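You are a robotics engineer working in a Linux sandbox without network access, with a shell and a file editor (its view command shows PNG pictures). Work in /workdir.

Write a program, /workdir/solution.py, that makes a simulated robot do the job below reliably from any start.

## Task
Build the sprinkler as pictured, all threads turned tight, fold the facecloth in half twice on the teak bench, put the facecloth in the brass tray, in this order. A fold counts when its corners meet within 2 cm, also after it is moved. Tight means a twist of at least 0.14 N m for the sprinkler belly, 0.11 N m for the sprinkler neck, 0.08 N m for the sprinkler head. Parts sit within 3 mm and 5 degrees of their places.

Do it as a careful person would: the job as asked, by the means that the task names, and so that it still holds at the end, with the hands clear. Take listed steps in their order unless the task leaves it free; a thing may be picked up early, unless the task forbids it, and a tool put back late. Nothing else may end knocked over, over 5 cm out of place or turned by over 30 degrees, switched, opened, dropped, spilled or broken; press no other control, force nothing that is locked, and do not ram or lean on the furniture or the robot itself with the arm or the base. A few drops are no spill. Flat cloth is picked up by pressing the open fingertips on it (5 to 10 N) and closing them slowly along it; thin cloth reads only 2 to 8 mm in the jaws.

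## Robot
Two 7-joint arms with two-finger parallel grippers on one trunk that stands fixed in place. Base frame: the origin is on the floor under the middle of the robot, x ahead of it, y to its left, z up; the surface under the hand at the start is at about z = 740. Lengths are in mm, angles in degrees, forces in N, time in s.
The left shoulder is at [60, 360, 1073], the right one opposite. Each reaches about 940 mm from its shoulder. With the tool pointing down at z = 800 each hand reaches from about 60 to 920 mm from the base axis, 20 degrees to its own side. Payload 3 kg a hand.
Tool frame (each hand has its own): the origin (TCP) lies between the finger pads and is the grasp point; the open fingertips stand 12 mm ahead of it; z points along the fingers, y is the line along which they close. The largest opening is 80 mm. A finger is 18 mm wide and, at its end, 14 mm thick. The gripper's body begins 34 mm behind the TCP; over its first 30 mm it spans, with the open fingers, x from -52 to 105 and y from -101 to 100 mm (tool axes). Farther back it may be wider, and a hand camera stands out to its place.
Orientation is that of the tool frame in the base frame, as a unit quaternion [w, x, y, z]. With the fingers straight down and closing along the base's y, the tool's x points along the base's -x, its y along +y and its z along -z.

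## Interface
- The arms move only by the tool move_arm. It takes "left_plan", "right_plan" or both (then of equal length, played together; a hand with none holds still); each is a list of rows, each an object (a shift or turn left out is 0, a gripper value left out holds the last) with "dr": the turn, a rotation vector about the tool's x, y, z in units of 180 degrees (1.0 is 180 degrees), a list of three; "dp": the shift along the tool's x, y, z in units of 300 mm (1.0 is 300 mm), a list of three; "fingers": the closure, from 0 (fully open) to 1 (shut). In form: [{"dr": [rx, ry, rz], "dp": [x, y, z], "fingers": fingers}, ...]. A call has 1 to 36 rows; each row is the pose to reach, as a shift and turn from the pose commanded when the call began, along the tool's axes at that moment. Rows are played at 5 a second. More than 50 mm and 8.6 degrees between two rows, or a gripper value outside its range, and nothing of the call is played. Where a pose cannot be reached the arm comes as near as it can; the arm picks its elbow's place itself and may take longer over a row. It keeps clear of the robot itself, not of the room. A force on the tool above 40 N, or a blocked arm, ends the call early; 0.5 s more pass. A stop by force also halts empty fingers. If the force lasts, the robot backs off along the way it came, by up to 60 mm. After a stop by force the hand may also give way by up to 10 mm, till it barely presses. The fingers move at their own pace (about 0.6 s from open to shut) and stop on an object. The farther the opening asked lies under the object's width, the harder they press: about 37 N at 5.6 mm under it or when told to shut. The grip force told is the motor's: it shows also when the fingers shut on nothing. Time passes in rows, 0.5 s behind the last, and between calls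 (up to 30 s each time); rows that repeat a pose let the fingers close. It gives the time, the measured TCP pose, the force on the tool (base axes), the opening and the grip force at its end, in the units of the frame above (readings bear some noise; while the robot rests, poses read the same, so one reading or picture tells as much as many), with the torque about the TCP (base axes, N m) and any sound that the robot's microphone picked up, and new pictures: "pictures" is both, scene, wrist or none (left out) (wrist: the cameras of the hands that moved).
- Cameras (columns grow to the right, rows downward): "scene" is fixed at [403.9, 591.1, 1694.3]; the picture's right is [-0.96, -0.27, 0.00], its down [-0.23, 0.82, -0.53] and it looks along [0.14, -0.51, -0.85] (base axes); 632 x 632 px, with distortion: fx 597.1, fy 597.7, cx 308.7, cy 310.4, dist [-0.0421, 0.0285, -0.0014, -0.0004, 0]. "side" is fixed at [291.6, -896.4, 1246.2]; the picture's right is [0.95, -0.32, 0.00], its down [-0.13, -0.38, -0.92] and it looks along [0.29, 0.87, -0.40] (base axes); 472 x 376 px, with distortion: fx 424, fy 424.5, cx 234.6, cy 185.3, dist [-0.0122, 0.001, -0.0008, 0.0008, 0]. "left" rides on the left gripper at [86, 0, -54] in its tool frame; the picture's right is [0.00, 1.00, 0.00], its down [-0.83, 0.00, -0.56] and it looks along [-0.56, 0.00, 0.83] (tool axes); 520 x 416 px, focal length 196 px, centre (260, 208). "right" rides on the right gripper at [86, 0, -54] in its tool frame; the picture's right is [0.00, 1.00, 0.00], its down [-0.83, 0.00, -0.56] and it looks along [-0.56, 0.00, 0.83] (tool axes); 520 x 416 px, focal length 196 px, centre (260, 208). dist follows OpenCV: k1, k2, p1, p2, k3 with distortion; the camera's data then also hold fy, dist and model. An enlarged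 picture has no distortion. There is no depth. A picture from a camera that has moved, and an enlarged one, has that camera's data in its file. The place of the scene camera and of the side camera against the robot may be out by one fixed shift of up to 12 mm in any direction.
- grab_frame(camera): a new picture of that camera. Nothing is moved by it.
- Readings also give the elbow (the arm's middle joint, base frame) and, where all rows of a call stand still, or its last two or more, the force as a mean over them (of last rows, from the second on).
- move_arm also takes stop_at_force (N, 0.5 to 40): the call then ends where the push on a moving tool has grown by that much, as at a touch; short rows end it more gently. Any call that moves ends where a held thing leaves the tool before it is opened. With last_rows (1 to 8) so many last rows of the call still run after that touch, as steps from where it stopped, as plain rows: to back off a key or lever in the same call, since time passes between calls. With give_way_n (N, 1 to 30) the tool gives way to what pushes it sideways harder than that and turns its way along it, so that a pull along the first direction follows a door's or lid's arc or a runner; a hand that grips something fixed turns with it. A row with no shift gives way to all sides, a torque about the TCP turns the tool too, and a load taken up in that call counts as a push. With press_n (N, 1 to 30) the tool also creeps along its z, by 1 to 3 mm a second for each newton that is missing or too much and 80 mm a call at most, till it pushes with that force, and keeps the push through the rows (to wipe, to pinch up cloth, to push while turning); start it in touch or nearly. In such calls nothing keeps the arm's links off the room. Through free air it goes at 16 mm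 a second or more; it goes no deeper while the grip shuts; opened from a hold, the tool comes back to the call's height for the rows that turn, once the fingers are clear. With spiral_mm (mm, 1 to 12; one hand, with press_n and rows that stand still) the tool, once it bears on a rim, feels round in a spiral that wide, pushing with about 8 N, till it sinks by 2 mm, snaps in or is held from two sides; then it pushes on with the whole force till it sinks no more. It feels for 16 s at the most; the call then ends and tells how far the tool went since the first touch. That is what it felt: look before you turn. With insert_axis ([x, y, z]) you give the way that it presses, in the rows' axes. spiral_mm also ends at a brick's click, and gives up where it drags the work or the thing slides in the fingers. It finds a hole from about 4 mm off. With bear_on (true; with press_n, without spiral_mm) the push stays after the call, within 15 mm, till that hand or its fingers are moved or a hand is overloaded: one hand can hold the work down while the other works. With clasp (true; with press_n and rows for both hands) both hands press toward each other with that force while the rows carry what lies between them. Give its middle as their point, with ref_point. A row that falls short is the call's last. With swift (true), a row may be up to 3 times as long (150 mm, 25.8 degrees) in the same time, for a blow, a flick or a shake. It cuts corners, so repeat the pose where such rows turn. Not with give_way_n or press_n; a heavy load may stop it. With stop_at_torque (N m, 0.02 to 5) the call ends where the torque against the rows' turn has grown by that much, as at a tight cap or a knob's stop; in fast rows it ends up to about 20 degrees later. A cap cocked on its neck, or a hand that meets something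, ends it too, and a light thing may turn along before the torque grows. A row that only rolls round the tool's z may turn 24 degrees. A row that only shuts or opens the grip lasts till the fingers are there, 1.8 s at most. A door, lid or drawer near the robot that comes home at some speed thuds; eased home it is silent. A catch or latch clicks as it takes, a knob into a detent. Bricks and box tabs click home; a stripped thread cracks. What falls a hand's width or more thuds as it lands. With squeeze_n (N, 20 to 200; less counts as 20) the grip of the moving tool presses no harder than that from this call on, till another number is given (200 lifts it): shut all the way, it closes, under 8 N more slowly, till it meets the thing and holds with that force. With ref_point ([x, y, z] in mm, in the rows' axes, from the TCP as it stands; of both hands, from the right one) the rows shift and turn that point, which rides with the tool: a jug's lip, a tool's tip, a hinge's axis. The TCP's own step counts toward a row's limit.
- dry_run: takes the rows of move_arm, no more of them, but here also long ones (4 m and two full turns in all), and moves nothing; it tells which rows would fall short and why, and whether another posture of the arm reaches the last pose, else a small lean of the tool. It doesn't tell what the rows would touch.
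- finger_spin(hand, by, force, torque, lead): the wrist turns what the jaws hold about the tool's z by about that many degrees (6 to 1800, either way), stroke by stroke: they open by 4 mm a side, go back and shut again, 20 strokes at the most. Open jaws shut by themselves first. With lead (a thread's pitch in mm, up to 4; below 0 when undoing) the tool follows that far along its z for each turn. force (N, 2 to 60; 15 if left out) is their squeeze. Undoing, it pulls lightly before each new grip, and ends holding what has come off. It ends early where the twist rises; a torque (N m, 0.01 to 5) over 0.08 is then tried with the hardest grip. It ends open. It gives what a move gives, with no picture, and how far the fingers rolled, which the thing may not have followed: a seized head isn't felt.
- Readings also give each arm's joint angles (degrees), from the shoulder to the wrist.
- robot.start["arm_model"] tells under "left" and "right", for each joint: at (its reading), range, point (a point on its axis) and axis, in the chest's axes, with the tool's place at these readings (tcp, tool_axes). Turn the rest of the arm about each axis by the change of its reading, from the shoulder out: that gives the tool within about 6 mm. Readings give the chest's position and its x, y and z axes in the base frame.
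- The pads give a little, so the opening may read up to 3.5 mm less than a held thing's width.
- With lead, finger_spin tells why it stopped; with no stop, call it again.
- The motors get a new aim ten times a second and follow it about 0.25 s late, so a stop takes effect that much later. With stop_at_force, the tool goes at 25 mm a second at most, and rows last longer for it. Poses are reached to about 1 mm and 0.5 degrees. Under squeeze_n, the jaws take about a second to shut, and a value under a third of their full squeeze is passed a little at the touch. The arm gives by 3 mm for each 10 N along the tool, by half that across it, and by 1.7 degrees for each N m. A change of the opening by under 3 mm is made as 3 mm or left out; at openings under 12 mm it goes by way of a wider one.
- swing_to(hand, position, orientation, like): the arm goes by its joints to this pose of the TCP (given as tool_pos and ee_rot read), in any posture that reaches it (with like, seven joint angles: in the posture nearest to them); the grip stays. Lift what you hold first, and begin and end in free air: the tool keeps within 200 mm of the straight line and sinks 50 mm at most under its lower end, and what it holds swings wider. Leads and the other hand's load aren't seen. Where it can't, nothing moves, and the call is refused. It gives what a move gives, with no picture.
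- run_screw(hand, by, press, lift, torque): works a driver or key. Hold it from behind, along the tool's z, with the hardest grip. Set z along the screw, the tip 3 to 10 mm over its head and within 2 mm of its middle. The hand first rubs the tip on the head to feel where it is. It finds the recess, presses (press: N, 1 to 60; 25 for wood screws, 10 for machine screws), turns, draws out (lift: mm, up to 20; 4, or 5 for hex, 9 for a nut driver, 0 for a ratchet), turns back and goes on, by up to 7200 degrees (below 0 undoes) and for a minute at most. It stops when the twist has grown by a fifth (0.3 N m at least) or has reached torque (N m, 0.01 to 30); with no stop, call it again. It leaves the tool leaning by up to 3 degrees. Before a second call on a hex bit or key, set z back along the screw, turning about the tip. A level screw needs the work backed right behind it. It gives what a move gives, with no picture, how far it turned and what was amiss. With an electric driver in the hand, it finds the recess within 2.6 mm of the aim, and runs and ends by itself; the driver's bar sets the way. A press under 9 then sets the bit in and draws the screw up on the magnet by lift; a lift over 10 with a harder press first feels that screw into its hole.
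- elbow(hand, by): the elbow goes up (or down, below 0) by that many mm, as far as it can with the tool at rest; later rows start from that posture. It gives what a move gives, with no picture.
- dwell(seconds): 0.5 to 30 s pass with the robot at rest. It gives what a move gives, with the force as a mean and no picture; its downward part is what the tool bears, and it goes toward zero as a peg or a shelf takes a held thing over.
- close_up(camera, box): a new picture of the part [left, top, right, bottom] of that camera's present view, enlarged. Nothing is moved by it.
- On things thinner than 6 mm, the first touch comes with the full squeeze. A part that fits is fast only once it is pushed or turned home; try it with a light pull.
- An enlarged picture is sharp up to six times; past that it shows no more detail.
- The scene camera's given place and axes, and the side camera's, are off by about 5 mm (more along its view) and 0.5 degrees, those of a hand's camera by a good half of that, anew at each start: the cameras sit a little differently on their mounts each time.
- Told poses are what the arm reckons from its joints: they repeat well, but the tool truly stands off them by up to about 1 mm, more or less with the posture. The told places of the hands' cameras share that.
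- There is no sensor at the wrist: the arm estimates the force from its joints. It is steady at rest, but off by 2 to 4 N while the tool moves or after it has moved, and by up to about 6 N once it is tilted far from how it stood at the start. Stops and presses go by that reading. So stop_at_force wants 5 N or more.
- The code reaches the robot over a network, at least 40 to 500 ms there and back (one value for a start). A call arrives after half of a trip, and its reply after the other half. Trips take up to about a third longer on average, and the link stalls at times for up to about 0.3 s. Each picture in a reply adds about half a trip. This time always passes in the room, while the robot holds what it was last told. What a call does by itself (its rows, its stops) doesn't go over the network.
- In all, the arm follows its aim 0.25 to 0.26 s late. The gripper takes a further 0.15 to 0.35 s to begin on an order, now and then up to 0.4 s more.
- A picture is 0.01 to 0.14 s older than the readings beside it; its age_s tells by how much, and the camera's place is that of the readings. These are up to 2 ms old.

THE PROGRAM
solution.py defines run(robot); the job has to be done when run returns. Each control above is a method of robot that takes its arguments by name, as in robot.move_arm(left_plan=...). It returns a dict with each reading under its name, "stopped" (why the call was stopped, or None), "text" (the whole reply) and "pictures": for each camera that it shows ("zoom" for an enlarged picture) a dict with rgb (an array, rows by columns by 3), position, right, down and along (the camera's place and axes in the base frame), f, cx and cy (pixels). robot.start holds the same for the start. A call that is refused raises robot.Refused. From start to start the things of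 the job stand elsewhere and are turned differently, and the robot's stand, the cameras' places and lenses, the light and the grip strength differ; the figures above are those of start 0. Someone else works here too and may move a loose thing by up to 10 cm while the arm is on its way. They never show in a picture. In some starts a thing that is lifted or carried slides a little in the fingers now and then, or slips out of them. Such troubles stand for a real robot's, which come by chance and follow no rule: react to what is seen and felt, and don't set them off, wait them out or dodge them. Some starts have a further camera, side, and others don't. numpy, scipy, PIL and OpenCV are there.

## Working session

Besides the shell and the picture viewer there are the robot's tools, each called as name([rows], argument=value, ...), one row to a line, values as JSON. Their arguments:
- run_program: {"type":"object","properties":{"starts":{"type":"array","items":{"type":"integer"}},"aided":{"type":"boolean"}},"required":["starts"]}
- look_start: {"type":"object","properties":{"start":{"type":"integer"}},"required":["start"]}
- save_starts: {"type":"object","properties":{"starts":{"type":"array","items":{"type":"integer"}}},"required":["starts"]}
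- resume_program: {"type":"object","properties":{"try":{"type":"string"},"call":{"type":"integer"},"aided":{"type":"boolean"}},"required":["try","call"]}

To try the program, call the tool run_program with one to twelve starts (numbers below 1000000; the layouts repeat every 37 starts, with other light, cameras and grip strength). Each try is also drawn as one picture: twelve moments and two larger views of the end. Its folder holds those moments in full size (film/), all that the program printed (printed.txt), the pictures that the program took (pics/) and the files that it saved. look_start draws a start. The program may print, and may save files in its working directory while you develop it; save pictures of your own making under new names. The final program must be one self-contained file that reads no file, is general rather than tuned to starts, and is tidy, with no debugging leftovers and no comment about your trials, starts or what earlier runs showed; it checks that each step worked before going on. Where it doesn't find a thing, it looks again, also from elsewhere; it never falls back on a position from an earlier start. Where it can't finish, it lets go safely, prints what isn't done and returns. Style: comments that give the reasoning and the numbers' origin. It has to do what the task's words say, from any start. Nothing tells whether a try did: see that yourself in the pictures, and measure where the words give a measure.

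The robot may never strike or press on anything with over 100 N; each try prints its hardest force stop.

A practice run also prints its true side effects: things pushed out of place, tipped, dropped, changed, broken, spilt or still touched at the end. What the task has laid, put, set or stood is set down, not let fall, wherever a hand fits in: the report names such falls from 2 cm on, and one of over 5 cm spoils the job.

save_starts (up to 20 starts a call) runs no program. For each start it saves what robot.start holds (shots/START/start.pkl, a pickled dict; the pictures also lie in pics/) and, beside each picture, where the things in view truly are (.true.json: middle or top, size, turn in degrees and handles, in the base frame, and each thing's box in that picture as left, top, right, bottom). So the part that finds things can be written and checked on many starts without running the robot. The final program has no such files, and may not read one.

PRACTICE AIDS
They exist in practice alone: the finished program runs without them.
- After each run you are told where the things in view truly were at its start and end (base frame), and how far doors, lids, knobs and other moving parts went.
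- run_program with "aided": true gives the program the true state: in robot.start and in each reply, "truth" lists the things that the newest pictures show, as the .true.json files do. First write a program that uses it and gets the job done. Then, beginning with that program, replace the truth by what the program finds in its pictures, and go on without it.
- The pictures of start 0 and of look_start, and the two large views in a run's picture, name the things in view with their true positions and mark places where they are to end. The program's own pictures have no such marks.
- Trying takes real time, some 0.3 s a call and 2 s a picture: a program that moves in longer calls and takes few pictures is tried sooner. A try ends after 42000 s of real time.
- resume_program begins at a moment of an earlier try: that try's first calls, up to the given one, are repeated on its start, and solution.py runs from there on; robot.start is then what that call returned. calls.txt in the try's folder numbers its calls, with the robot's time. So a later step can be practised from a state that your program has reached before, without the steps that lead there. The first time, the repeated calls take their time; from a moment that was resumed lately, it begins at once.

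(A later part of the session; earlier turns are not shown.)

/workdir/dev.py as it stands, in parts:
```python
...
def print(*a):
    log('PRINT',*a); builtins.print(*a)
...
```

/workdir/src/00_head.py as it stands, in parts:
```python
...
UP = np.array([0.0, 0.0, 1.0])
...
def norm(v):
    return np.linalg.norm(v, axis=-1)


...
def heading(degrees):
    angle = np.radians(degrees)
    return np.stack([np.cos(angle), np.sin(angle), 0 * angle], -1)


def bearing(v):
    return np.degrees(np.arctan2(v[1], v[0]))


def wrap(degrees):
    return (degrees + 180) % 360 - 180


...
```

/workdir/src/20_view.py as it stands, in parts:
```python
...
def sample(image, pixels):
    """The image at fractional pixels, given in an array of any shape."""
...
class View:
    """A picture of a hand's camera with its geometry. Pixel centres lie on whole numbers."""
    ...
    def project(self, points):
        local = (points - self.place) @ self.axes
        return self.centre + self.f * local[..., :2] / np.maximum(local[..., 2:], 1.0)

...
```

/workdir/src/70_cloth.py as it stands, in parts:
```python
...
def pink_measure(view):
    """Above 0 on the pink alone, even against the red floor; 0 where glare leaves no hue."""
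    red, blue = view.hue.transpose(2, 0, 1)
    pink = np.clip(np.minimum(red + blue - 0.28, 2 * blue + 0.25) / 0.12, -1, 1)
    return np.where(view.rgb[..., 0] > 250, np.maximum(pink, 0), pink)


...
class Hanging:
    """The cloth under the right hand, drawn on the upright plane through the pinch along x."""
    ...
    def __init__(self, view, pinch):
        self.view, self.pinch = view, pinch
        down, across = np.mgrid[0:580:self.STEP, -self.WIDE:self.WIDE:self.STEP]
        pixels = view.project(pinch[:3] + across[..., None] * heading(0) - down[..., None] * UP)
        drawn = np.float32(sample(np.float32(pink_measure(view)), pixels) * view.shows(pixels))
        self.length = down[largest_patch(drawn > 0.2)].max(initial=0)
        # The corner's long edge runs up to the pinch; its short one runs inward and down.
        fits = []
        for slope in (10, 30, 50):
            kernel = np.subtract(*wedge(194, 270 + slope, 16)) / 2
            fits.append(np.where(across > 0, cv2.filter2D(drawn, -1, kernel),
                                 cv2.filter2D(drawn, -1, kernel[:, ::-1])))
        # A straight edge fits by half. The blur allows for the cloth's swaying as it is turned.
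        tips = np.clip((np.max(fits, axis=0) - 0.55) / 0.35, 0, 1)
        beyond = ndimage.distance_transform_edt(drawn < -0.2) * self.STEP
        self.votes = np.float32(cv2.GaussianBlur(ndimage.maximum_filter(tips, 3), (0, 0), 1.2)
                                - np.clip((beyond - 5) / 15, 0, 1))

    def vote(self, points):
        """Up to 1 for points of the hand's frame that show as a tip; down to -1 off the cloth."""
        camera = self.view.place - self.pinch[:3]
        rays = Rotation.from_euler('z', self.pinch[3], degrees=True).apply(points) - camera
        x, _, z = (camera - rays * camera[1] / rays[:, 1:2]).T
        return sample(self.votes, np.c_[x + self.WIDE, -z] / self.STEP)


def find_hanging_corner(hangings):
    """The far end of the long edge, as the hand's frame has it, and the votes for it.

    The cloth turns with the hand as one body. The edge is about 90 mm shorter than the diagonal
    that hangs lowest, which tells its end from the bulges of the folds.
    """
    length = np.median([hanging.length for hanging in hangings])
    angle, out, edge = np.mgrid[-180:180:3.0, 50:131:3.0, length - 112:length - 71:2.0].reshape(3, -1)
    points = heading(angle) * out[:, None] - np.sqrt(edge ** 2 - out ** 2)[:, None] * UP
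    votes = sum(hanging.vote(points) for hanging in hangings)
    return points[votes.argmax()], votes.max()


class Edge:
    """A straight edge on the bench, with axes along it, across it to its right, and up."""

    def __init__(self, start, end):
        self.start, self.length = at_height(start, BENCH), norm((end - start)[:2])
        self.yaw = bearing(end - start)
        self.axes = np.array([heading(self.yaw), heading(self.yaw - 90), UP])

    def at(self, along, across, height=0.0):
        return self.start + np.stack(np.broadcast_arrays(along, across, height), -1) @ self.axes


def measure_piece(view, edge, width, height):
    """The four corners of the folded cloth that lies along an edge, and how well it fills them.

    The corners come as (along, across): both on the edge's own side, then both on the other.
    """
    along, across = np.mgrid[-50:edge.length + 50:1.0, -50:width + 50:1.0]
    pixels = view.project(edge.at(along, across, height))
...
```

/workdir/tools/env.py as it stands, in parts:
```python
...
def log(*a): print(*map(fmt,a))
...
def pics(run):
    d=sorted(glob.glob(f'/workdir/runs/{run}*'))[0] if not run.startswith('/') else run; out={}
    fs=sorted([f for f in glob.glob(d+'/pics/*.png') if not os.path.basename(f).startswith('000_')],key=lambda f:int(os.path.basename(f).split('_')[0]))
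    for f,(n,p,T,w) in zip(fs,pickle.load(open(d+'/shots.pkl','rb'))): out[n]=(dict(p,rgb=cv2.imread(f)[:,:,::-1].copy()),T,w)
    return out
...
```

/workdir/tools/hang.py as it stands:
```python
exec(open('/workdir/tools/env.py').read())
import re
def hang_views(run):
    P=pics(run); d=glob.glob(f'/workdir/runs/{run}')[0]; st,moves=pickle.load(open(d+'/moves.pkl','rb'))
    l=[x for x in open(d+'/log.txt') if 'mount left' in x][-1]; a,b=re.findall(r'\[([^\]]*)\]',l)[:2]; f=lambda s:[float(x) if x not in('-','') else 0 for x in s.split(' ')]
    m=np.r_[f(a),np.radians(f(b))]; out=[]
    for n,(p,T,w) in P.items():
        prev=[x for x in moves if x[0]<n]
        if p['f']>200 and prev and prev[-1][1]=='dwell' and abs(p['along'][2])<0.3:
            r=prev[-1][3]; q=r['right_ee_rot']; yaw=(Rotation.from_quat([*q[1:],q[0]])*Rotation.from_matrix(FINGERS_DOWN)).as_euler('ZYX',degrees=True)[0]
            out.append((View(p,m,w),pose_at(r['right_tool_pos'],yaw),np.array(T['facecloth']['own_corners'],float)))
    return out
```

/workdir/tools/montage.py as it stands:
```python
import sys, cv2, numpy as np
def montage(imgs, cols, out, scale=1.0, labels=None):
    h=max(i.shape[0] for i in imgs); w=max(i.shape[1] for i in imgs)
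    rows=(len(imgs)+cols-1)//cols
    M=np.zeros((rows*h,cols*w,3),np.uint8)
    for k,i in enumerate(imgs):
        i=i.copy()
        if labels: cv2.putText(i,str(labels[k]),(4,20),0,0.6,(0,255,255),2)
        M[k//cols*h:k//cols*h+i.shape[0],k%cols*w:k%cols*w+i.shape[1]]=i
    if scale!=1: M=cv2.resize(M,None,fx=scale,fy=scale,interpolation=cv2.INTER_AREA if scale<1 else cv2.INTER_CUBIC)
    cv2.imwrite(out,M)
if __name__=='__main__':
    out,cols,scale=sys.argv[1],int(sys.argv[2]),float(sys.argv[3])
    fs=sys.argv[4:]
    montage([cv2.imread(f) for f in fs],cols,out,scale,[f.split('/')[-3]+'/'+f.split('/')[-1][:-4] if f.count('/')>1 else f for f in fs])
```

```bash
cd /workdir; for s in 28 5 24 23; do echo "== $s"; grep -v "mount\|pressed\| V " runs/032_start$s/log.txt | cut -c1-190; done
```

```text
== 28
  20 #13   heap 11816 [734 -374.5 740] 36 0.95
  24 #15   corner [733.5 -378 740] 30 0.83
  45 #19   pinched right 16.2 w 6.3
  80 #40   hang 481.5 6 [54 83 -380.6] 3.4
  85 #43    T catch 2 [24 1 -15]
  91 #46   caught 2.7
 102 #50   tail [17.9 -56 0] [408.1 -26.4 0] 391.3 -4.7 -1.7 0.97 0.9
 102 #50    T tail [[391 2 5] [381 129 107] [-8 158 124] [-5 12 14]] e1 128 146 max 429 open 0.59 top 126
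 111 #56   tail [16.1 -52.2 0] [408.1 -26.4 0] 392.9 -2.2 -2.2 0.98 0.98
 111 #56    T tail [[393 2 5] [387 98 21] [2 95 10] [-3 8 14]] e1 97 87 max 402 open 0.68 top 21
 124 #61   pinched left 29.9 w 0
 124 #61 PRINT Facecloth: a pinch did not take the cloth as meant
 135 #65   heap 14911 [809 -511 740] -54 0.93
 140 #67   corner [795 -498 740] -60 0.82
 161 #71   pinched right 18.4 w 6.1
 176 #77   hang 433.5 1 0 0
 190 #80 PRINT Facecloth: it did not hang with a corner to catch
== 5
  18 #13   heap 13003 [653 -268.5 740] 42 0.93
  22 #15   corner [652.5 -270.5 740] 45 0.92
  42 #19   pinched right 15.6 w 7.3
  80 #46   hang 483.8 8 [93 116 -367.9] 4.4
  84 #49    T catch 2 [5 0 -18]
  89 #52   caught 2.5
 100 #56   tail [12.2 -58.7 0] [408.9 -33.1 0] 397.6 12.7 -2.3 0.79 0.98
 100 #56    T tail [[401 3 5] [390 136 110] [-2 160 122] [4 -3 3]] e1 133 163 max 432 open 0.61 top 127
 108 #62   tail [12.2 -58.7 0] [409.4 -31.7 0] 398.2 12.9 -5.1 0.81 0.98
 108 #62    T tail [[401 2 5] [386 73 21] [-1 110 10] [4 -2 3]] e1 72 112 max 416 open 0.68 top 21
 121 #67   pinched left 16.4 w 0
 121 #67 PRINT Facecloth: a pinch did not take the cloth as meant
 130 #71   heap 15129 [332 -234 740] -162 0.73
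 130 #71 PRINT Facecloth: there was no clear way
== 24
  18 #13   heap 13322 [734 -301 740] 66 0.95
  22 #15   corner [736.5 -304.5 740] 60 0.86
  42 #19   pinched right 16.4 w 7.2
  78 #46   hang 478.5 8 [93 107 -350.5] 3.8
  82 #49    T catch 2 [-7 7 -9]
  86 #52   caught 3.2
  98 #56   tail [-0.14 -39.9 0] [390.8 -52 0] 391.2 -1.8 -1.8 0.99 0.98
  98 #56    T tail [[395 4 4] [365 155 105] [13 141 137] [-1 4 4]] e1 154 138 max 405 open 0.62 top 137
 106 #62   tail [-1 -37.9 0] [391.3 -50.6 0] 392.6 1.1 -1.9 0.99 0.98
 106 #62    T tail [[395 3 4] [393 165 15] [3 176 14] [-0 2 4]] e1 163 175 max 428 open 0.64 top 26
 116 #67   pinched left 29.8 w 0
 116 #67 PRINT Facecloth: a pinch did not take the cloth as meant
 126 #71   heap 13616 [809 -472 740] -66 0.81
 131 #73   corner [801 -463.5 740] -63 0.82
 150 #77   pinched right 21.4 w 6.4
 188 #107   hang 486 9 [123 83 -377] 3.1
 192 #110    T catch 2 [10 6 -15]
 196 #113   caught 2.8
 209 #117   tail [7.9 -39.6 0] [394.4 -42.2 0] 386.5 -3.4 2.6 0.92 0.98
 209 #117    T tail [[390 3 4] [370 142 120] [-7 139 133] [-6 14 20]] e1 140 126 max 419 open 0.57 top 133
 226 #123   tail [6.1 -35.8 0] [394.4 -42.2 0] 388.3 -3.9 2.1 0.95 0.98
 226 #123    T tail [[392 3 4] [386 70 16] [19 71 9] [-4 10 20]] e1 67 65 max 396 open 0.62 top 32
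 247 #128   pinched left 15.9 w 5.6
 266 #132   pinched right 16.1 w 5.6
 270 #133    ! [heard: thud]
 276 #136   tail [33.3 -48.8 0] [407.2 -24.5 0] 374.7 15.7 -2.3 0.77 0.95
 276 #136    T tail [[362 133 102] [374 6 12] [-1 11 7] [-21 151 135]] e1 127 142 max 421 open 0.57 top 135
 276 #136 PRINT Facecloth: its edge did not come to lie straight
== 23
  16 #13   heap 13226 [618.5 -169 740] 42 0.92
  21 #15   corner [618 -171 740] 42 0.72
  31 #19   pinched right 16.9 w 4.1
  85 #64   hang 473.2 14 [-81 68 -365] 2.9
  98 #68    T catch 2 [0 5 -15]
 103 #71   caught 3.2
 113 #75   tail [20.5 -49 0] [414.3 -27 0] 394.4 -2.8 0.19 0.97 0.98
 113 #75    T tail [[396 3 5] [362 135 104] [-0 150 134] [-2 1 4]] e1 136 148 max 423 open 0.6 top 134
 121 #81   tail [19.1 -48.4 0] [414.3 -27 0] 395.8 0.1 0.1 0.97 0.98
 121 #81    T tail [[397 3 5] [391 87 17] [0 107 9] [-1 1 4]] e1 85 106 max 410 open 0.7 top 22
 143 #86   pinched left 16.5 w 6.1
 163 #90   pinched right 16.2 w 5.8
 173 #94   tail [-6.3 -39.2 0] [387.1 -49.1 0] 393.5 1.6 4.6 0.98 0.97
 173 #94    T tail [[391 147 115] [397 6 9] [1 -1 3] [6 138 116]] e1 141 139 max 416 open 0.59 top 131
 194 #100   piece [[-8.6 -7.6] [398 -9] [-11 111] [405 113]] 0.97 L [406.6 416] W [118.6 122]
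 194 #100    T piece [[383 -9 4] [397 6 6] [5 1 3] [-2 -6 6]] e1 21 10 max 399 open 0.51 top 20
 211 #105   pinched right 19.1 w 7.2
 220 #108    T placed [[69 6 37] [185 -20 17] [30 5 3] [25 -1 7]] e1 120 9 max 161 open 0.28 top 68
 231 #112   piece [[7 -6] [253 4] [25 113] [234 112]] 1 L [246 209] W [119 108]
 231 #112    T piece [[8 -4 21] [186 -20 19] [30 5 3] [25 -1 7]] e1 179 9 max 179 open 0.29 top 53
 246 #119   pinched right 24.2 w 16.8
 251 #121    T lifted [[173 7 241] [223 -21 136] [189 15 238] [182 7 244]] e1 57 11 max 57 open 0.1 top 278
 263 #124    T down [[21 6 15] [157 -29 28] [35 13 12] [28 6 18]] e1 140 10 max 140 open 0.25 top 65
 271 #128   piece [[-3 6] [258 -0.58] [16 114] [219 114]] 1.1 L [261 203] W [108 114.6]
 271 #128    T piece [[-10 16 10] [179 -27 26] [17 12 7] [3 11 7]] e1 193 14 max 193 open 0.29 top 48
```

```bash
cd /workdir && for s in 10 11 35 25 3 34 12 16; do echo "== $s"; grep -v "mount\|pressed\| V \|heap\|T tail" runs/032_start$s/log.txt | cut -c1-130 | sed 's/Facecloth: //; s/; the commanded.*//' | grep -v '! \['; done
```

```text
== 10
  25 #15   corner [680 -235 740] 57 0.97
  36 #19   pinched right 17.1 w 2.6
  85 #52   hang 495 10 [33 101 -410.8] 3
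  91 #55    T catch 3 [65 -43 -76]
 100 #58   caught 5.5
 100 #58 PRINT the left hand did not catch the corner alone
 149 #81   hang 505.5 6 [54 101 -405.1] 2.5
 153 #84    T catch 3 [73 -55 -83]
 159 #87   caught 4.4
 170 #91   tail [2.6 59.7 0] [346.1 31.3 0] 344.7 -34.7 -25.7 0.12 0.05
 170 #91 PRINT its edge did not come to lie straight
== 11
  24 #15   corner [588 -255.5 740] 18 0.86
  35 #19   pinched right 16.4 w 3
  91 #58   hang 466.5 12 [147 74 -346.7] 4.1
  94 #61    T catch 2 [4 8 -15]
 100 #64   caught 2.7
 114 #69   tail [-6.8 -58.2 0] [388.3 -59.1 0] 395.1 2.9 -6.1 0.99 0.86
 127 #75   tail [-6.8 -58.2 0] [388.3 -59.1 0] 395.1 2.9 -3.1 0.99 0.92
 145 #80   pinched left 15.9 w 0
 145 #80 PRINT a pinch did not take the cloth as meant
 161 #86   corner [759 -260 740] 21 0.98
 171 #90   pinched right 16.2 w 0
 171 #90 PRINT a pinch did not take the cloth as meant
== 35
  24 #15   corner [775 -219 740] 36 0.96
  34 #19   pinched right 16.2 w 2.9
  90 #58   hang 479.2 12 [42 89 -397.4] 2.6
  96 #61    T catch 0 [4 -30 118]
 102 #64   caught 0
 102 #64 PRINT the left hand did not catch the corner alone
 155 #101   hang 498 11 [48 95 -415.3] 2.7
 161 #104    T catch 3 [74 -48 -71]
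 166 #107   caught 0
 166 #107 PRINT the left hand did not catch the corner alone
== 25
  21 #15   corner [672 -263.5 740] 36 0.97
  31 #19   pinched right 16.5 w 0
  31 #19 PRINT a pinch did not take the cloth as meant
  40 #25   corner [661.5 -247 740] 45 0.98
  60 #29   pinched right 17 w 3.6
  65 #31 PRINT stopped in row 7 (right hand): the held thing left the tool
== 3
  23 #15   corner [740.5 -281.5 740] 60 0.97
  44 #19   pinched right 17.6 w 6.5
  84 #46   hang 486 8 [99 95 -372.1] 3
  88 #49    T catch 2 [-30 -4 -12]
  94 #52   caught 0
  94 #52 PRINT the left hand did not catch the corner alone
 141 #83   hang 481.5 9 [108 86 -371.7] 3.7
 145 #86    T catch 2 [-5 12 -13]
 150 #89   caught 3.1
 163 #93   tail [16 -56.9 0] [402 -25.8 0] 387.2 -7.4 -1.4 0.86 0.98
 171 #99   tail [17 -54.1 0] [402 -25.8 0] 386 -10.8 -1.8 0.97 0.98
 182 #104   pinched left 29.5 w 0
 182 #104 PRINT a pinch did not take the cloth as meant
== 34
  21 #15   corner [737 -328.5 740] 39 0.97
  41 #19   pinched right 15.6 w 6.6
  46 #21 PRINT stopped in row 11 (right hand): the held thing left the tool
  57 #27   corner [554 -486 740] -129 0.9
  76 #31   pinched right 24.9 w 6.3
  90 #37   hang 423 1 0 0
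 105 #40 PRINT it did not hang with a corner to catch
== 12
  25 #15   corner [614 -318 740] 57 0.82
  46 #19   pinched right 16.6 w 7.5
  48 #20 PRINT stopped in row 3 (right hand): the held thing left the tool
  57 #26   corner [615.5 -310.5 740] 57 0.86
  78 #30   pinched right 16.6 w 6.4
 115 #51   hang 474 6 [60 89 -373.5] 4.5
 120 #54    T catch 2 [-29 0 -16]
 126 #57   caught 0
 126 #57 PRINT the left hand did not catch the corner alone
== 16
  23 #15   corner [606 -317.5 740] 45 0.96
  44 #19   pinched right 16.8 w 6.8
  89 #49   hang 469.5 9 [108 95 -369.5] 4.1
  93 #52    T catch 2 [11 9 -14]
  99 #55   caught 2.6
 109 #59   tail [7.4 -58.6 0] [353.2 28.7 0] 356.6 14.2 -15.8 0.97 0.59
 109 #59 PRINT its edge did not come to lie straight
 149 #82   hang 484.5 6 [51 92 -398] 3.2
 153 #85    T catch 2 [65 -78 12]
 159 #88   caught 4.8
 172 #92   tail [55.6 21.3 0] [384.8 58.7 0] 331.3 36.5 6.5 0.13 0.57
 172 #92 PRINT its edge did not come to lie straight
```

```bash
cd /workdir && cat tools/m.py; python3 - <<'E'
exec(open('/workdir/tools/env.py').read())
for r in ('032_start23','032_start10','032_start16'): print(r,list(pics(r)))
E
```

```text
import sys,glob,cv2,numpy as np,os
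# m.py cols width  run:idx[,idx..][@l,t,r,b] ...   idx counts hand pictures (left/right/zoom) of that run; -> v/a.png
cols,w=int(sys.argv[1]),int(sys.argv[2]); ims=[]
for a in sys.argv[3:]:
    run,rest=a.split(':'); box=None
    if '@' in rest: rest,b=rest.split('@'); box=list(map(int,b.split(',')))
    fs=sorted([f for f in glob.glob(f'/workdir/runs/{run}/pics/*.png') if not os.path.basename(f).startswith('000_') and 'scene' not in f and 'side' not in f],key=lambda f:int(os.path.basename(f).split('_')[0]))
    idx=[]
    for t in rest.split(','): idx+=list(range(int(t.split('~')[0]),int(t.split('~')[1])+1)) if '~' in t else [int(t)]
    for i in idx:
        h=int(w*0.72); c=np.zeros((h,w,3),np.uint8)
        if i<len(fs):
            im=cv2.imread(fs[i]); im=im[box[1]:box[3],box[0]:box[2]] if box else im[:375] if 'zoom' not in fs[i] else im
            s=min(w/im.shape[1],h/im.shape[0]); r=cv2.resize(im,None,fx=s,fy=s,interpolation=cv2.INTER_AREA if s<1 else cv2.INTER_CUBIC)[:h,:w]; c[:r.shape[0],:r.shape[1]]=r
            cv2.putText(c,f'{run[4:]} {i} '+os.path.basename(fs[i])[4:-4],(3,12),0,0.42,(0,255,255),1)
        ims.append(c)
while len(ims)%cols: ims.append(ims[0]*0)
cv2.imwrite('/workdir/v/a.png',np.vstack([np.hstack(ims[i:i+cols]) for i in range(0,len(ims),cols)]))
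032_start23 [1, 3, 5, 9, 11, 13, 15, 25, 28, 31, 34, 37, 40, 43, 46, 49, 52, 55, 58, 61, 64, 68, 74, 75, 80, 81, 93, 94, 100, 108, 112, 114, 121, 124, 128]
032_start10 [1, 3, 5, 9, 11, 13, 15, 25, 28, 31, 34, 37, 40, 43, 46, 49, 52, 55, 66, 69, 72, 75, 78, 81, 84, 90, 91]
032_start16 [1, 3, 5, 9, 11, 13, 15, 25, 28, 31, 34, 37, 40, 43, 46, 49, 52, 58, 59, 67, 70, 73, 76, 79, 82, 85, 91, 92]
```

```bash
cd /workdir && python3 tools/m.py 5 360 032_start23:28~34 032_start10:9,12,15 032_start35:9,12,15 032_start16:17,18
```

```text
(no output)
```

View /workdir/v/a.png

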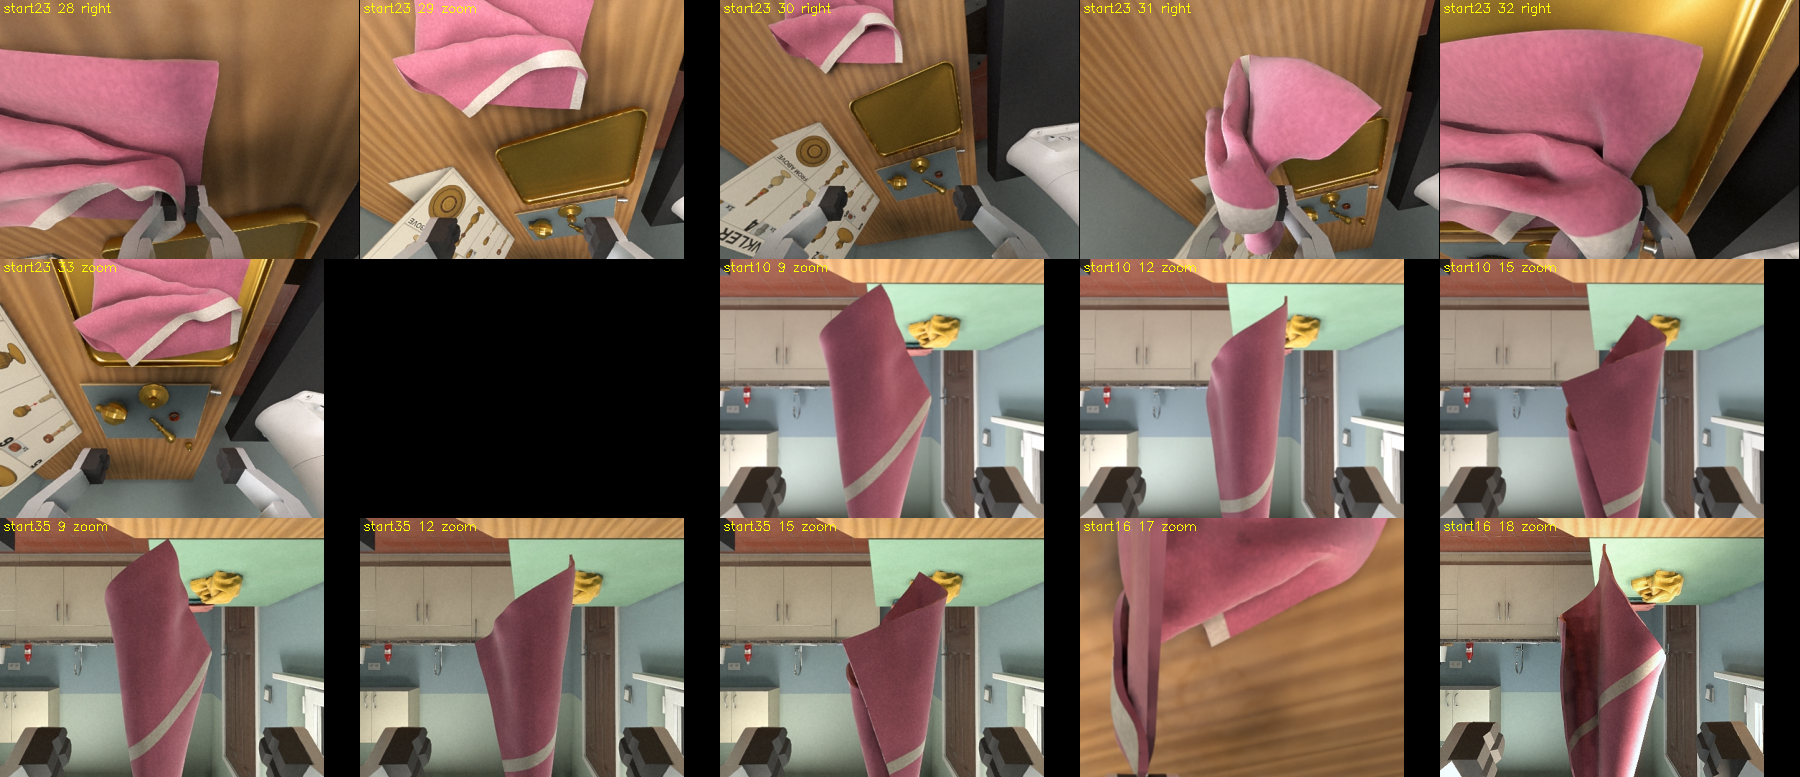

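```bash
cd /workdir && cat > tools/h5.py <<'E'
exec(open('/workdir/tools/hang.py').read())
def scans(run):
    H=hang_views(run); out=[]
    for h in H:
        if abs(wrap(h[1][3]-170))<3: out.append([])
        if out: out[-1].append(h)
    return [o for o in out if len(o)>3]
if __name__=='__main__':
  for s in (28,5,10,11,23,35,3,24,12,16):
    for H in scans(f'032_start{s}'):
        o=[]
        for v,p,C in H:
            q=(C[2]-p[:3])@Rotation.from_euler('z',p[3],degrees=True).as_matrix(); o.append('%d'%bearing(q))
        print(s,' '.join(o),'r,z',round(norm(q[:2])),round(q[2]),'R2,R3',round(norm(q)),round(norm(C[3]-p[:3])),'len',[round(Hanging(v,p).length) for v,p,C in H[::2]])
E
python3 tools/h5.py
```

```text
28 39 55 50 48 54 52 r,z 82 -382 R2,R3 390 490 len [464, 482, 482]
5 88 84 85 88 91 94 96 93 r,z 115 -369 R2,R3 386 489 len [508, 500, 476, 472]
10 131 137 152 161 158 164 166 164 161 158 r,z 64 -348 R2,R3 354 479 len [498, 502, 501, 472, 464]
10 159 162 164 173 -175 -174 r,z 59 -347 R2,R3 352 480 len [488, 507, 508]
11 119 127 134 143 146 151 150 147 145 149 147 149 r,z 72 -349 R2,R3 356 479 len [498, 504, 489, 454, 458, 444]
23 -82 -75 -76 -78 -81 -79 -85 -89 -96 -92 -88 -99 -103 -100 r,z 66 -360 R2,R3 366 477 len [466, 471, 474, 474, 480, 477, 472]
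35 121 120 127 138 138 141 142 145 143 143 144 145 r,z 76 -346 R2,R3 354 478 len [496, 504, 500, 466, 462, 448]
35 132 144 153 147 163 169 172 174 173 178 177 r,z 72 -347 R2,R3 355 480 len [494, 507, 510, 498, 471, 456]
3 122 118 116 111 102 105 112 102 r,z 93 -371 R2,R3 383 492 len [516, 507, 478, 474]
3 127 120 117 115 114 114 108 105 102 r,z 95 -371 R2,R3 383 493 len [516, 508, 482, 474, 465]
24 74 90 96 88 96 94 98 92 r,z 108 -347 R2,R3 364 476 len [501, 500, 471, 458]
24 105 110 116 114 122 124 122 123 121 r,z 84 -378 R2,R3 387 487 len [490, 488, 486, 483, 436]
12 73 64 66 62 61 63 r,z 88 -376 R2,R3 386 482 len [490, 480, 470]
16 122 116 113 110 104 109 99 106 115 r,z 87 -370 R2,R3 380 490 len [512, 506, 462, 470, 464]
16 -32 -24 -29 -31 -30 -31 r,z 72 -370 R2,R3 377 487 len [468, 492, 483]
```

```bash
cd /workdir && cat > tools/h6.py <<'E'
exec(open('/workdir/tools/hang.py').read())
ims=[]
for s in (28,5,11,23,3,24,12,16):
    run=f'032_start{s}'; P=pics(run); m=np.zeros(6)
    for l in open(f'/workdir/runs/{run}/log.txt'):
        if 'T catch 2' in l:
            n=int(l.split('#')[1].split()[0]); p,T,w=P[n]; v=View(p,m,w); C=np.array(T['facecloth']['own_corners'],float)
            im=v.rgb[::-1,::-1,::-1].copy(); q=np.array([519,415])-v.project(C[2]); im=cv2.resize(im[110:330,150:370],None,fx=2,fy=2,interpolation=cv2.INTER_CUBIC)
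            cv2.circle(im,tuple(((q-[150,110])*2).astype(int).tolist()),14,(0,255,0),1); cv2.putText(im,str(s),(5,15),0,0.5,(0,255,255)); ims.append(im)
cv2.imwrite('v/a.png',np.vstack([np.hstack(ims[:4]),np.hstack(ims[4:8])]))
E
python3 tools/h6.py
```

```text
(no output)
```

View /workdir/v/a.png

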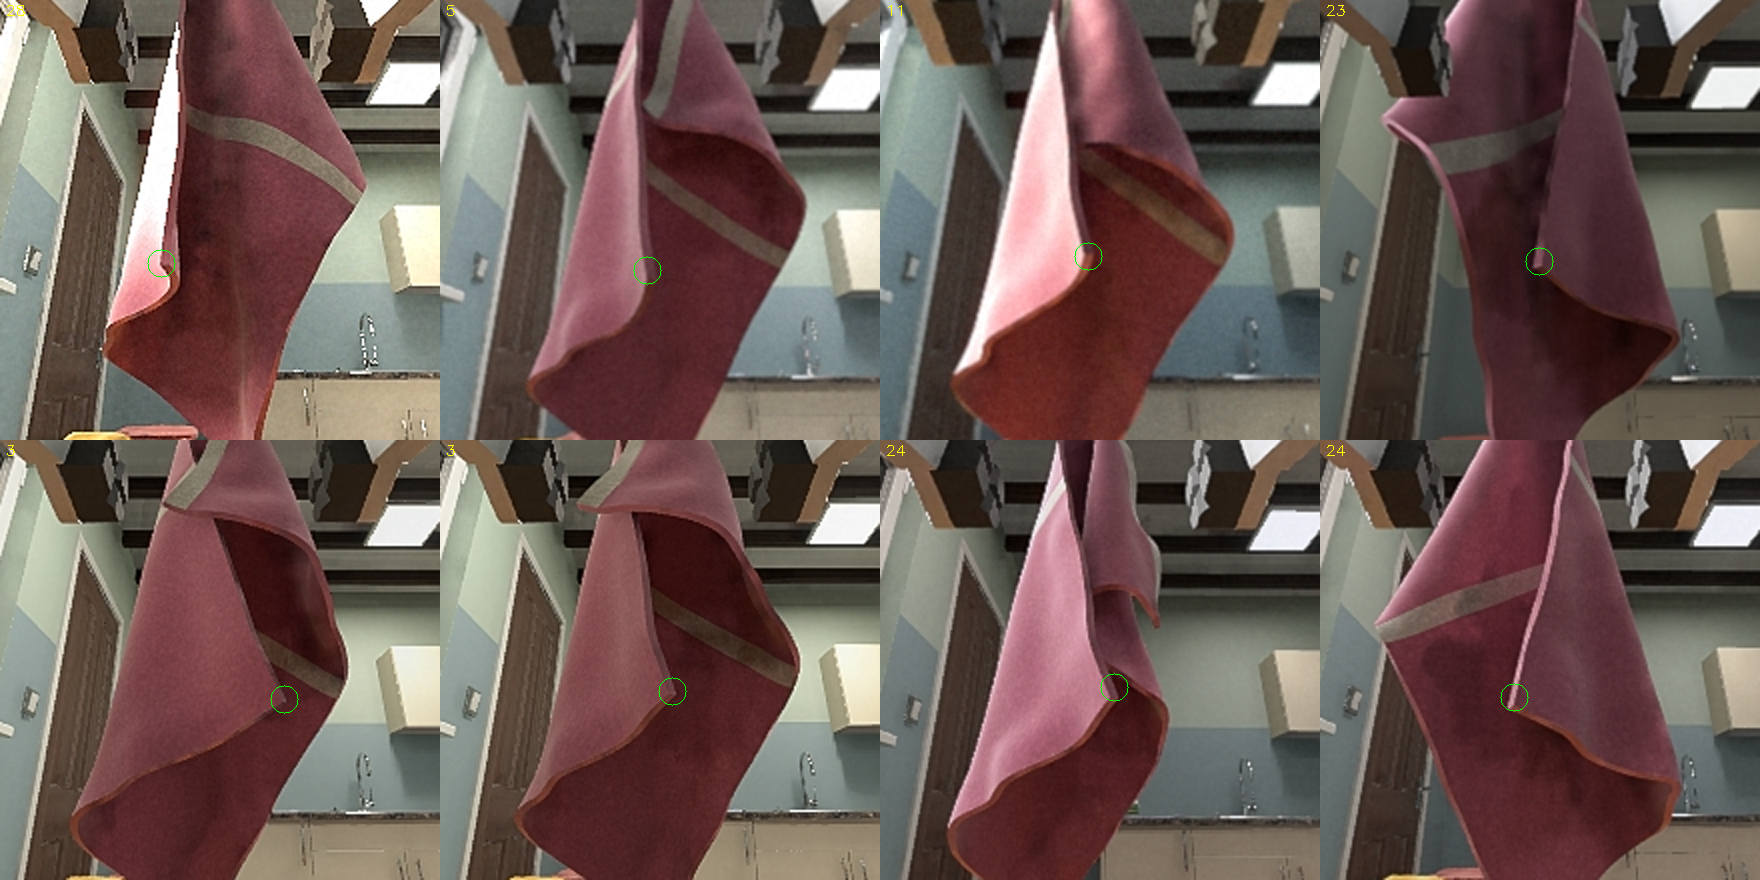

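```bash
cd /workdir && python3 tools/m.py 3 520 032_start23:25,26,27
```

```text
(no output)
```

View /workdir/v/a.png

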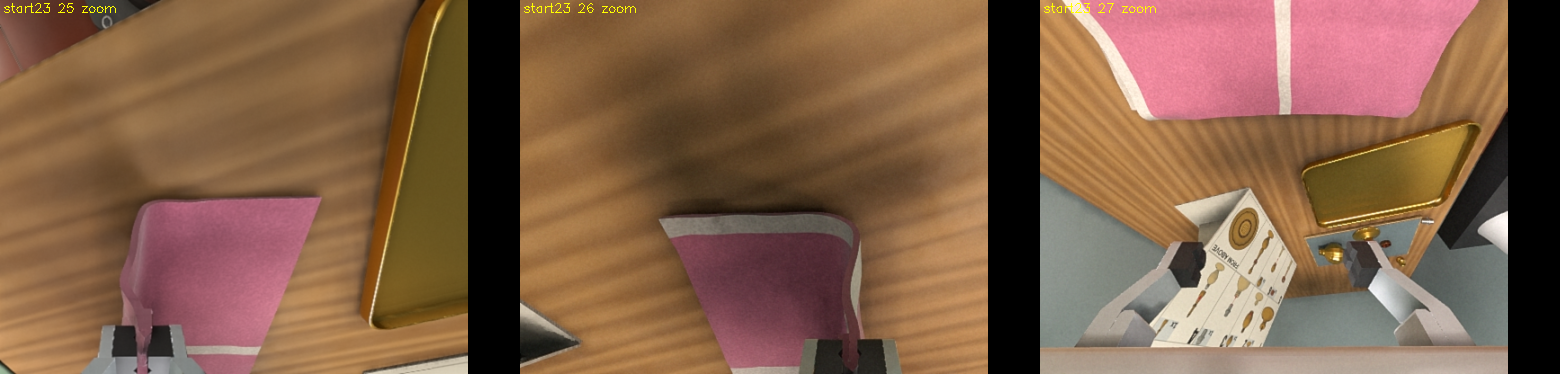

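```bash
cd /workdir && python3 - <<'E'
s=open('src/70_cloth.py').read()
a=s.index("def find_hanging_corner"); b=s.index("class Edge")
s=s[:a]+'''def find_hanging_corner(hangings):
    """The far end of the long edge, as the hand's frame has it, and the votes for it.

    The cloth turns with the hand much as one body. The edge's length, less what the pinch takes
    up, tells its end from the bulges of the folds, which hang higher or lower.
    """
    angle, out, edge = np.mgrid[-180:180:3.0, 50:131:3.0, 336:393:2.0].reshape(3, -1)
    points = heading(angle) * out[:, None] - np.sqrt(edge ** 2 - out ** 2)[:, None] * UP
    votes = sum(hanging.vote(points) for hanging in hangings)
    return points[votes.argmax()], votes.max()


def find_facing_corner(view, pinch, tip):
    """Finds that corner again once it faces the camera, where it stands pink against pink.

    Returns its place, and above 0 if its lit flap runs off toward +x, the other side being the
    cloth's dark inside. The long edge shows as a step in brightness that ends at the corner.
    """
    bearings = np.arange(50.0, 131.0)
    tips = heading(bearings) * norm(tip[:2]) + tip[2] * UP
    shares = np.r_[np.linspace(0.90, 0.99, 12), np.linspace(1.04, 1.10, 8)]  # of the way down
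    lines = pinch + shares[:, None, None] * tips
    sides = [view.project(lines + [x, 0, 0]) for x in (4, -4)]
    plus, minus = (sample(view.light, side) for side in sides)
    inside = np.minimum(*(sample(np.float32(pink_measure(view)), side) for side in sides)) >= 0
    step = ((plus - minus) * np.where(inside, 1.0, 0.3))[:12].mean(0)
    score = (np.abs(step) - 0.5 * np.abs((plus - minus)[12:].mean(0))) * np.exp(-0.5 * ((bearings - 90) / 40) ** 2)
    return pinch + tips[score.argmax()], step[score.argmax()]


'''+s[b:]
open('src/70_cloth.py','w').write(s)
E
cat > tools/h7.py <<'E'
exec(open('/workdir/tools/h5.py').read().split("if __name__")[0])
for s in (28,5,11,23,3,24,12,16):
    run=f'032_start{s}'; P=pics(run); m=hang_views(run)[0][0]; m=np.r_[(m.place-m.told_place)@m.told_axes,Rotation.from_matrix(m.told_axes.T@m.axes).as_rotvec()]; hook=hang_views(run)[0][1][:3]
    for l in open(f'/workdir/runs/{run}/log.txt'):
        if ' hang ' in l and '[' in l: b,r,z=map(float,l.split('[')[1].split(']')[0].split())
        if 'T catch 2' in l:
            n=int(l.split('#')[1].split()[0]); p,T,w=P[n]; v=View(p,m,w); C=np.array(T['facecloth']['own_corners'],float)
            q,st=find_facing_corner(v,hook,np.array([0,r,z])); log(s,'true',(C[2]-hook).round(),'err',(q-C[2]).round(),st)
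for run in [f'032_start{s}' for s in (28,5,10,11,23,35,3,24,12,16)]+[f'030_start{s}' for s in (28,5,10,23,3,12,35,24,16)]:
    for H in (scans(run) if '032' in run else [hang_views(run)[::-1]]):
        O=[Hanging(v,p) for v,p,C in H]; o=[]
        for k in range(3,len(O)+1):
            q,votes=find_hanging_corner(O[:k]); p,C=H[k-1][1:]
            t=(C[2]-p[:3])@Rotation.from_euler('z',p[3],degrees=True).as_matrix(); o.append('%.1f/%d'%(votes,norm(q-t)))
        print(run[1:],' '.join(o))
E
python3 tools/h7.py
```

```text
28 true [24 76 -382] err [0 3 1] 1.6
5 true [5 108 -372] err [5 8 4] 1.1
11 true [3 74 -348] err [6 -1 2] 1.2
23 true [0 66 -366] err [-1 2 1] -0.66
3 true [-30 83 -370] err [5 9 -2] 0.42
3 true [-5 90 -371] err [3 -4 -0] 0.65
24 true [-7 106 -346] err [3 1 -5] 0.67
24 true [10 81 -378] err [2 1 1] -0.84
12 true [-29 82 -376] err [6 4 3] 1.1
16 true [12 96 -369] err [2 -2 -0] 1.5
16 true [66 6 -372] err [-61 86 -26] 0.6
32_start28 1.7/10 2.6/4 3.4/0 3.4/2
32_start5 1.7/187 1.9/21 2.8/21 3.1/16 3.5/8 4.4/1
32_start10 1.5/95 1.9/100 2.4/103 2.4/98 2.4/96 2.4/97 2.4/100 3.1/2
32_start10 1.2/91 1.6/101 1.8/106 2.4/107
32_start11 1.4/111 1.4/100 1.4/96 1.4/91 1.4/18 2.2/2 3.0/2 4.0/2 4.1/1 4.1/4
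32_start23 1.5/110 1.8/54 1.8/51 2.1/3 2.1/6 2.1/11 2.1/19 2.1/14 2.1/12 2.6/33 2.3/33 2.9/23
32_start35 1.8/127 2.2/121 2.3/122 2.3/122 2.3/119 2.8/18 3.6/11 4.2/7 4.2/4 4.2/7
32_start35 1.4/111 1.7/135 2.0/129 2.6/130 2.6/127 2.6/124 2.6/125 2.6/122 3.3/8
32_start3 1.4/124 1.5/130 1.5/145 1.5/139 2.2/27 3.1/5
32_start3 1.5/120 1.5/124 1.5/122 2.0/7 2.9/4 3.3/4 3.7/12
32_start24 0.9/139 1.1/26 1.3/11 2.3/8 3.0/10 3.9/3
32_start24 1.4/76 1.5/73 1.9/85 1.9/87 1.9/85 2.5/2 3.1/2
32_start12 1.8/21 2.7/6 3.6/3 4.5/6
32_start16 0.8/122 0.8/121 1.1/27 1.7/4 2.7/14 3.4/2 4.1/14
32_start16 0.9/114 0.9/111 0.8/111 1.1/5
30_start28 2.6/2 3.2/0 3.2/2 3.2/13 2.7/15 3.2/26
30_start5 0.9/120 1.1/6 2.1/7 2.5/17 2.8/26 2.8/16
30_start10 2.2/3 2.3/12 2.3/10 2.3/34 2.6/26 2.0/8
30_start23 1.7/4 2.6/2 2.6/6 2.6/6 2.6/15 2.6/48
30_start3 1.2/111 1.4/4 2.2/6 2.3/5 2.3/9 2.3/19
30_start12 1.8/17 2.7/20 2.7/17 2.7/2 2.7/18 3.1/11
30_start35 2.4/4 2.5/5 2.5/8 2.5/16 3.2/7 4.1/2
30_start24 1.2/6 2.1/5 3.1/2 3.1/8 3.1/9 2.6/24
30_start16 0.7/79 1.2/5 2.1/2 2.8/4 2.8/17 2.8/13
```

```bash
cd /workdir && cat > tools/h8.py <<'E'
exec(open('/workdir/tools/h5.py').read().split("if __name__")[0])
angle, out, edge = np.mgrid[-180:180:3.0, 50:131:3.0, 320:420:2.0].reshape(3, -1)
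points = heading(angle) * out[:, None] - np.sqrt(edge ** 2 - out ** 2)[:, None] * UP
for run in [f'032_start{s}' for s in (28,5,10,11,23,35,3,24,12,16)]+[f'030_start{s}' for s in (10,23,3)]:
    for H in (scans(run) if '032' in run else [hang_views(run)[::-1]]):
        O=[Hanging(v,p) for v,p,C in H]; V=sum(o.vote(points) for o in O); p,C=H[-1][1:]
        t=(C[2]-p[:3])@Rotation.from_euler('z',p[3],degrees=True).as_matrix(); o=[]
        for k in range(3):
            i=V.argmax(); o.append('%.1f: %d/%d/%d'%(V[i],wrap(angle[i]-bearing(t)),out[i],edge[i])); V=np.where(norm(points-points[i])<55,-9,V)
        print(run[1:],'true %d/%d'%(norm(t[:2]),norm(t)),'  '.join(o))
E
python3 tools/h8.py
```

```text
32_start28 true 82/390 3.4: 1/83/390  2.1: -58/68/406  1.1: 46/50/418
32_start5 true 115/386 4.4: 0/116/386  1.8: 119/92/358  1.4: -33/68/404
32_start10 true 64/353 3.1: 0/65/352  2.4: 90/80/348  2.3: -122/101/418
32_start10 true 59/352 2.6: -131/101/418  2.4: 90/89/352  1.0: 147/95/356
32_start11 true 71/355 4.1: -2/74/356  1.7: -110/92/418  1.7: 96/71/352
32_start23 true 65/366 2.9: 19/68/370  2.3: 91/86/400  2.3: 139/80/418
32_start35 true 76/354 4.2: -4/77/358  3.0: -112/95/418  2.7: 106/74/350
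32_start35 true 72/354 3.3: -6/71/354  2.6: 101/86/354  1.8: -111/83/408
32_start3 true 93/382 3.1: -3/95/384  1.5: 101/89/364  1.4: -45/62/404
32_start3 true 95/382 3.7: 5/86/380  2.0: 101/86/364  1.8: -36/59/402
32_start24 true 108/363 3.9: 0/107/366  2.4: -92/86/418  1.4: -32/71/382
32_start24 true 83/387 3.1: 1/83/386  2.0: -55/86/358  2.0: -58/53/410
32_start12 true 88/386 4.5: -3/89/384  1.9: -96/89/418  1.5: -51/59/400
32_start16 true 86/379 4.1: -7/95/382  1.6: -61/71/402  1.0: 70/68/388
32_start16 true 71/376 3.1: 82/92/408  1.1: 1/77/378  0.9: -76/95/394
30_start10 true 97/363 2.0: -2/104/364  1.5: 36/80/358  1.3: -62/104/414
30_start23 true 84/365 2.6: 30/95/374  2.4: 141/92/418  2.1: 99/80/400
30_start3 true 86/379 2.3: 12/83/382  1.9: 96/89/364  1.7: -80/77/418
```

```bash
cd /workdir && sed -i 's/for slope in (10, 30, 50):/for slope in (5, 20, 35):/; s/wedge(194, 270 + slope, 16)/wedge(194, 270 + slope, 20)/' src/70_cloth.py && python3 tools/h8.py
```

```text
32_start28 true 82/390 3.3: 1/83/390  1.1: -58/68/408  0.6: -97/95/406
32_start5 true 115/386 4.4: 0/116/386  1.0: 29/86/386  1.0: 65/92/396
32_start10 true 64/353 2.7: 0/65/352  1.2: -122/101/418  1.1: 57/71/352
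32_start10 true 59/352 1.9: -131/101/418  1.1: 90/89/356  0.6: -98/74/418
32_start11 true 71/355 3.8: -2/74/356  1.1: -107/89/416  0.9: 99/71/354
32_start23 true 65/366 2.3: 19/68/370  2.0: 94/89/400  1.5: 139/80/418
32_start35 true 76/354 4.1: -7/77/356  2.3: -106/92/414  1.1: 106/74/352
32_start35 true 72/354 3.2: -6/71/354  1.2: 101/86/356  1.0: -108/80/406
32_start3 true 93/382 3.1: -3/95/382  1.0: 32/74/388  0.9: 71/89/394
32_start3 true 95/382 3.4: 5/86/382  1.0: -45/62/404  0.7: 98/86/366
32_start24 true 108/363 3.7: 0/107/364  1.3: -83/86/414  1.0: 45/74/362
32_start24 true 83/387 2.9: 1/83/386  0.6: 70/80/404  0.4: -76/104/320
32_start12 true 88/386 4.4: -3/89/384  1.0: -96/89/418  1.0: 53/74/394
32_start16 true 86/379 3.6: -7/95/382  1.0: -61/71/402  0.9: 55/62/384
32_start16 true 71/376 3.1: 82/92/408  0.8: 1/77/380  0.7: -49/71/382
30_start10 true 97/363 1.8: -2/104/364  1.3: 30/89/362  1.0: -65/104/418
30_start23 true 84/365 2.3: 30/95/374  1.8: 138/89/418  1.7: 99/80/402
30_start3 true 86/379 2.1: 12/83/382  1.2: -80/77/418  0.7: -35/53/404
```

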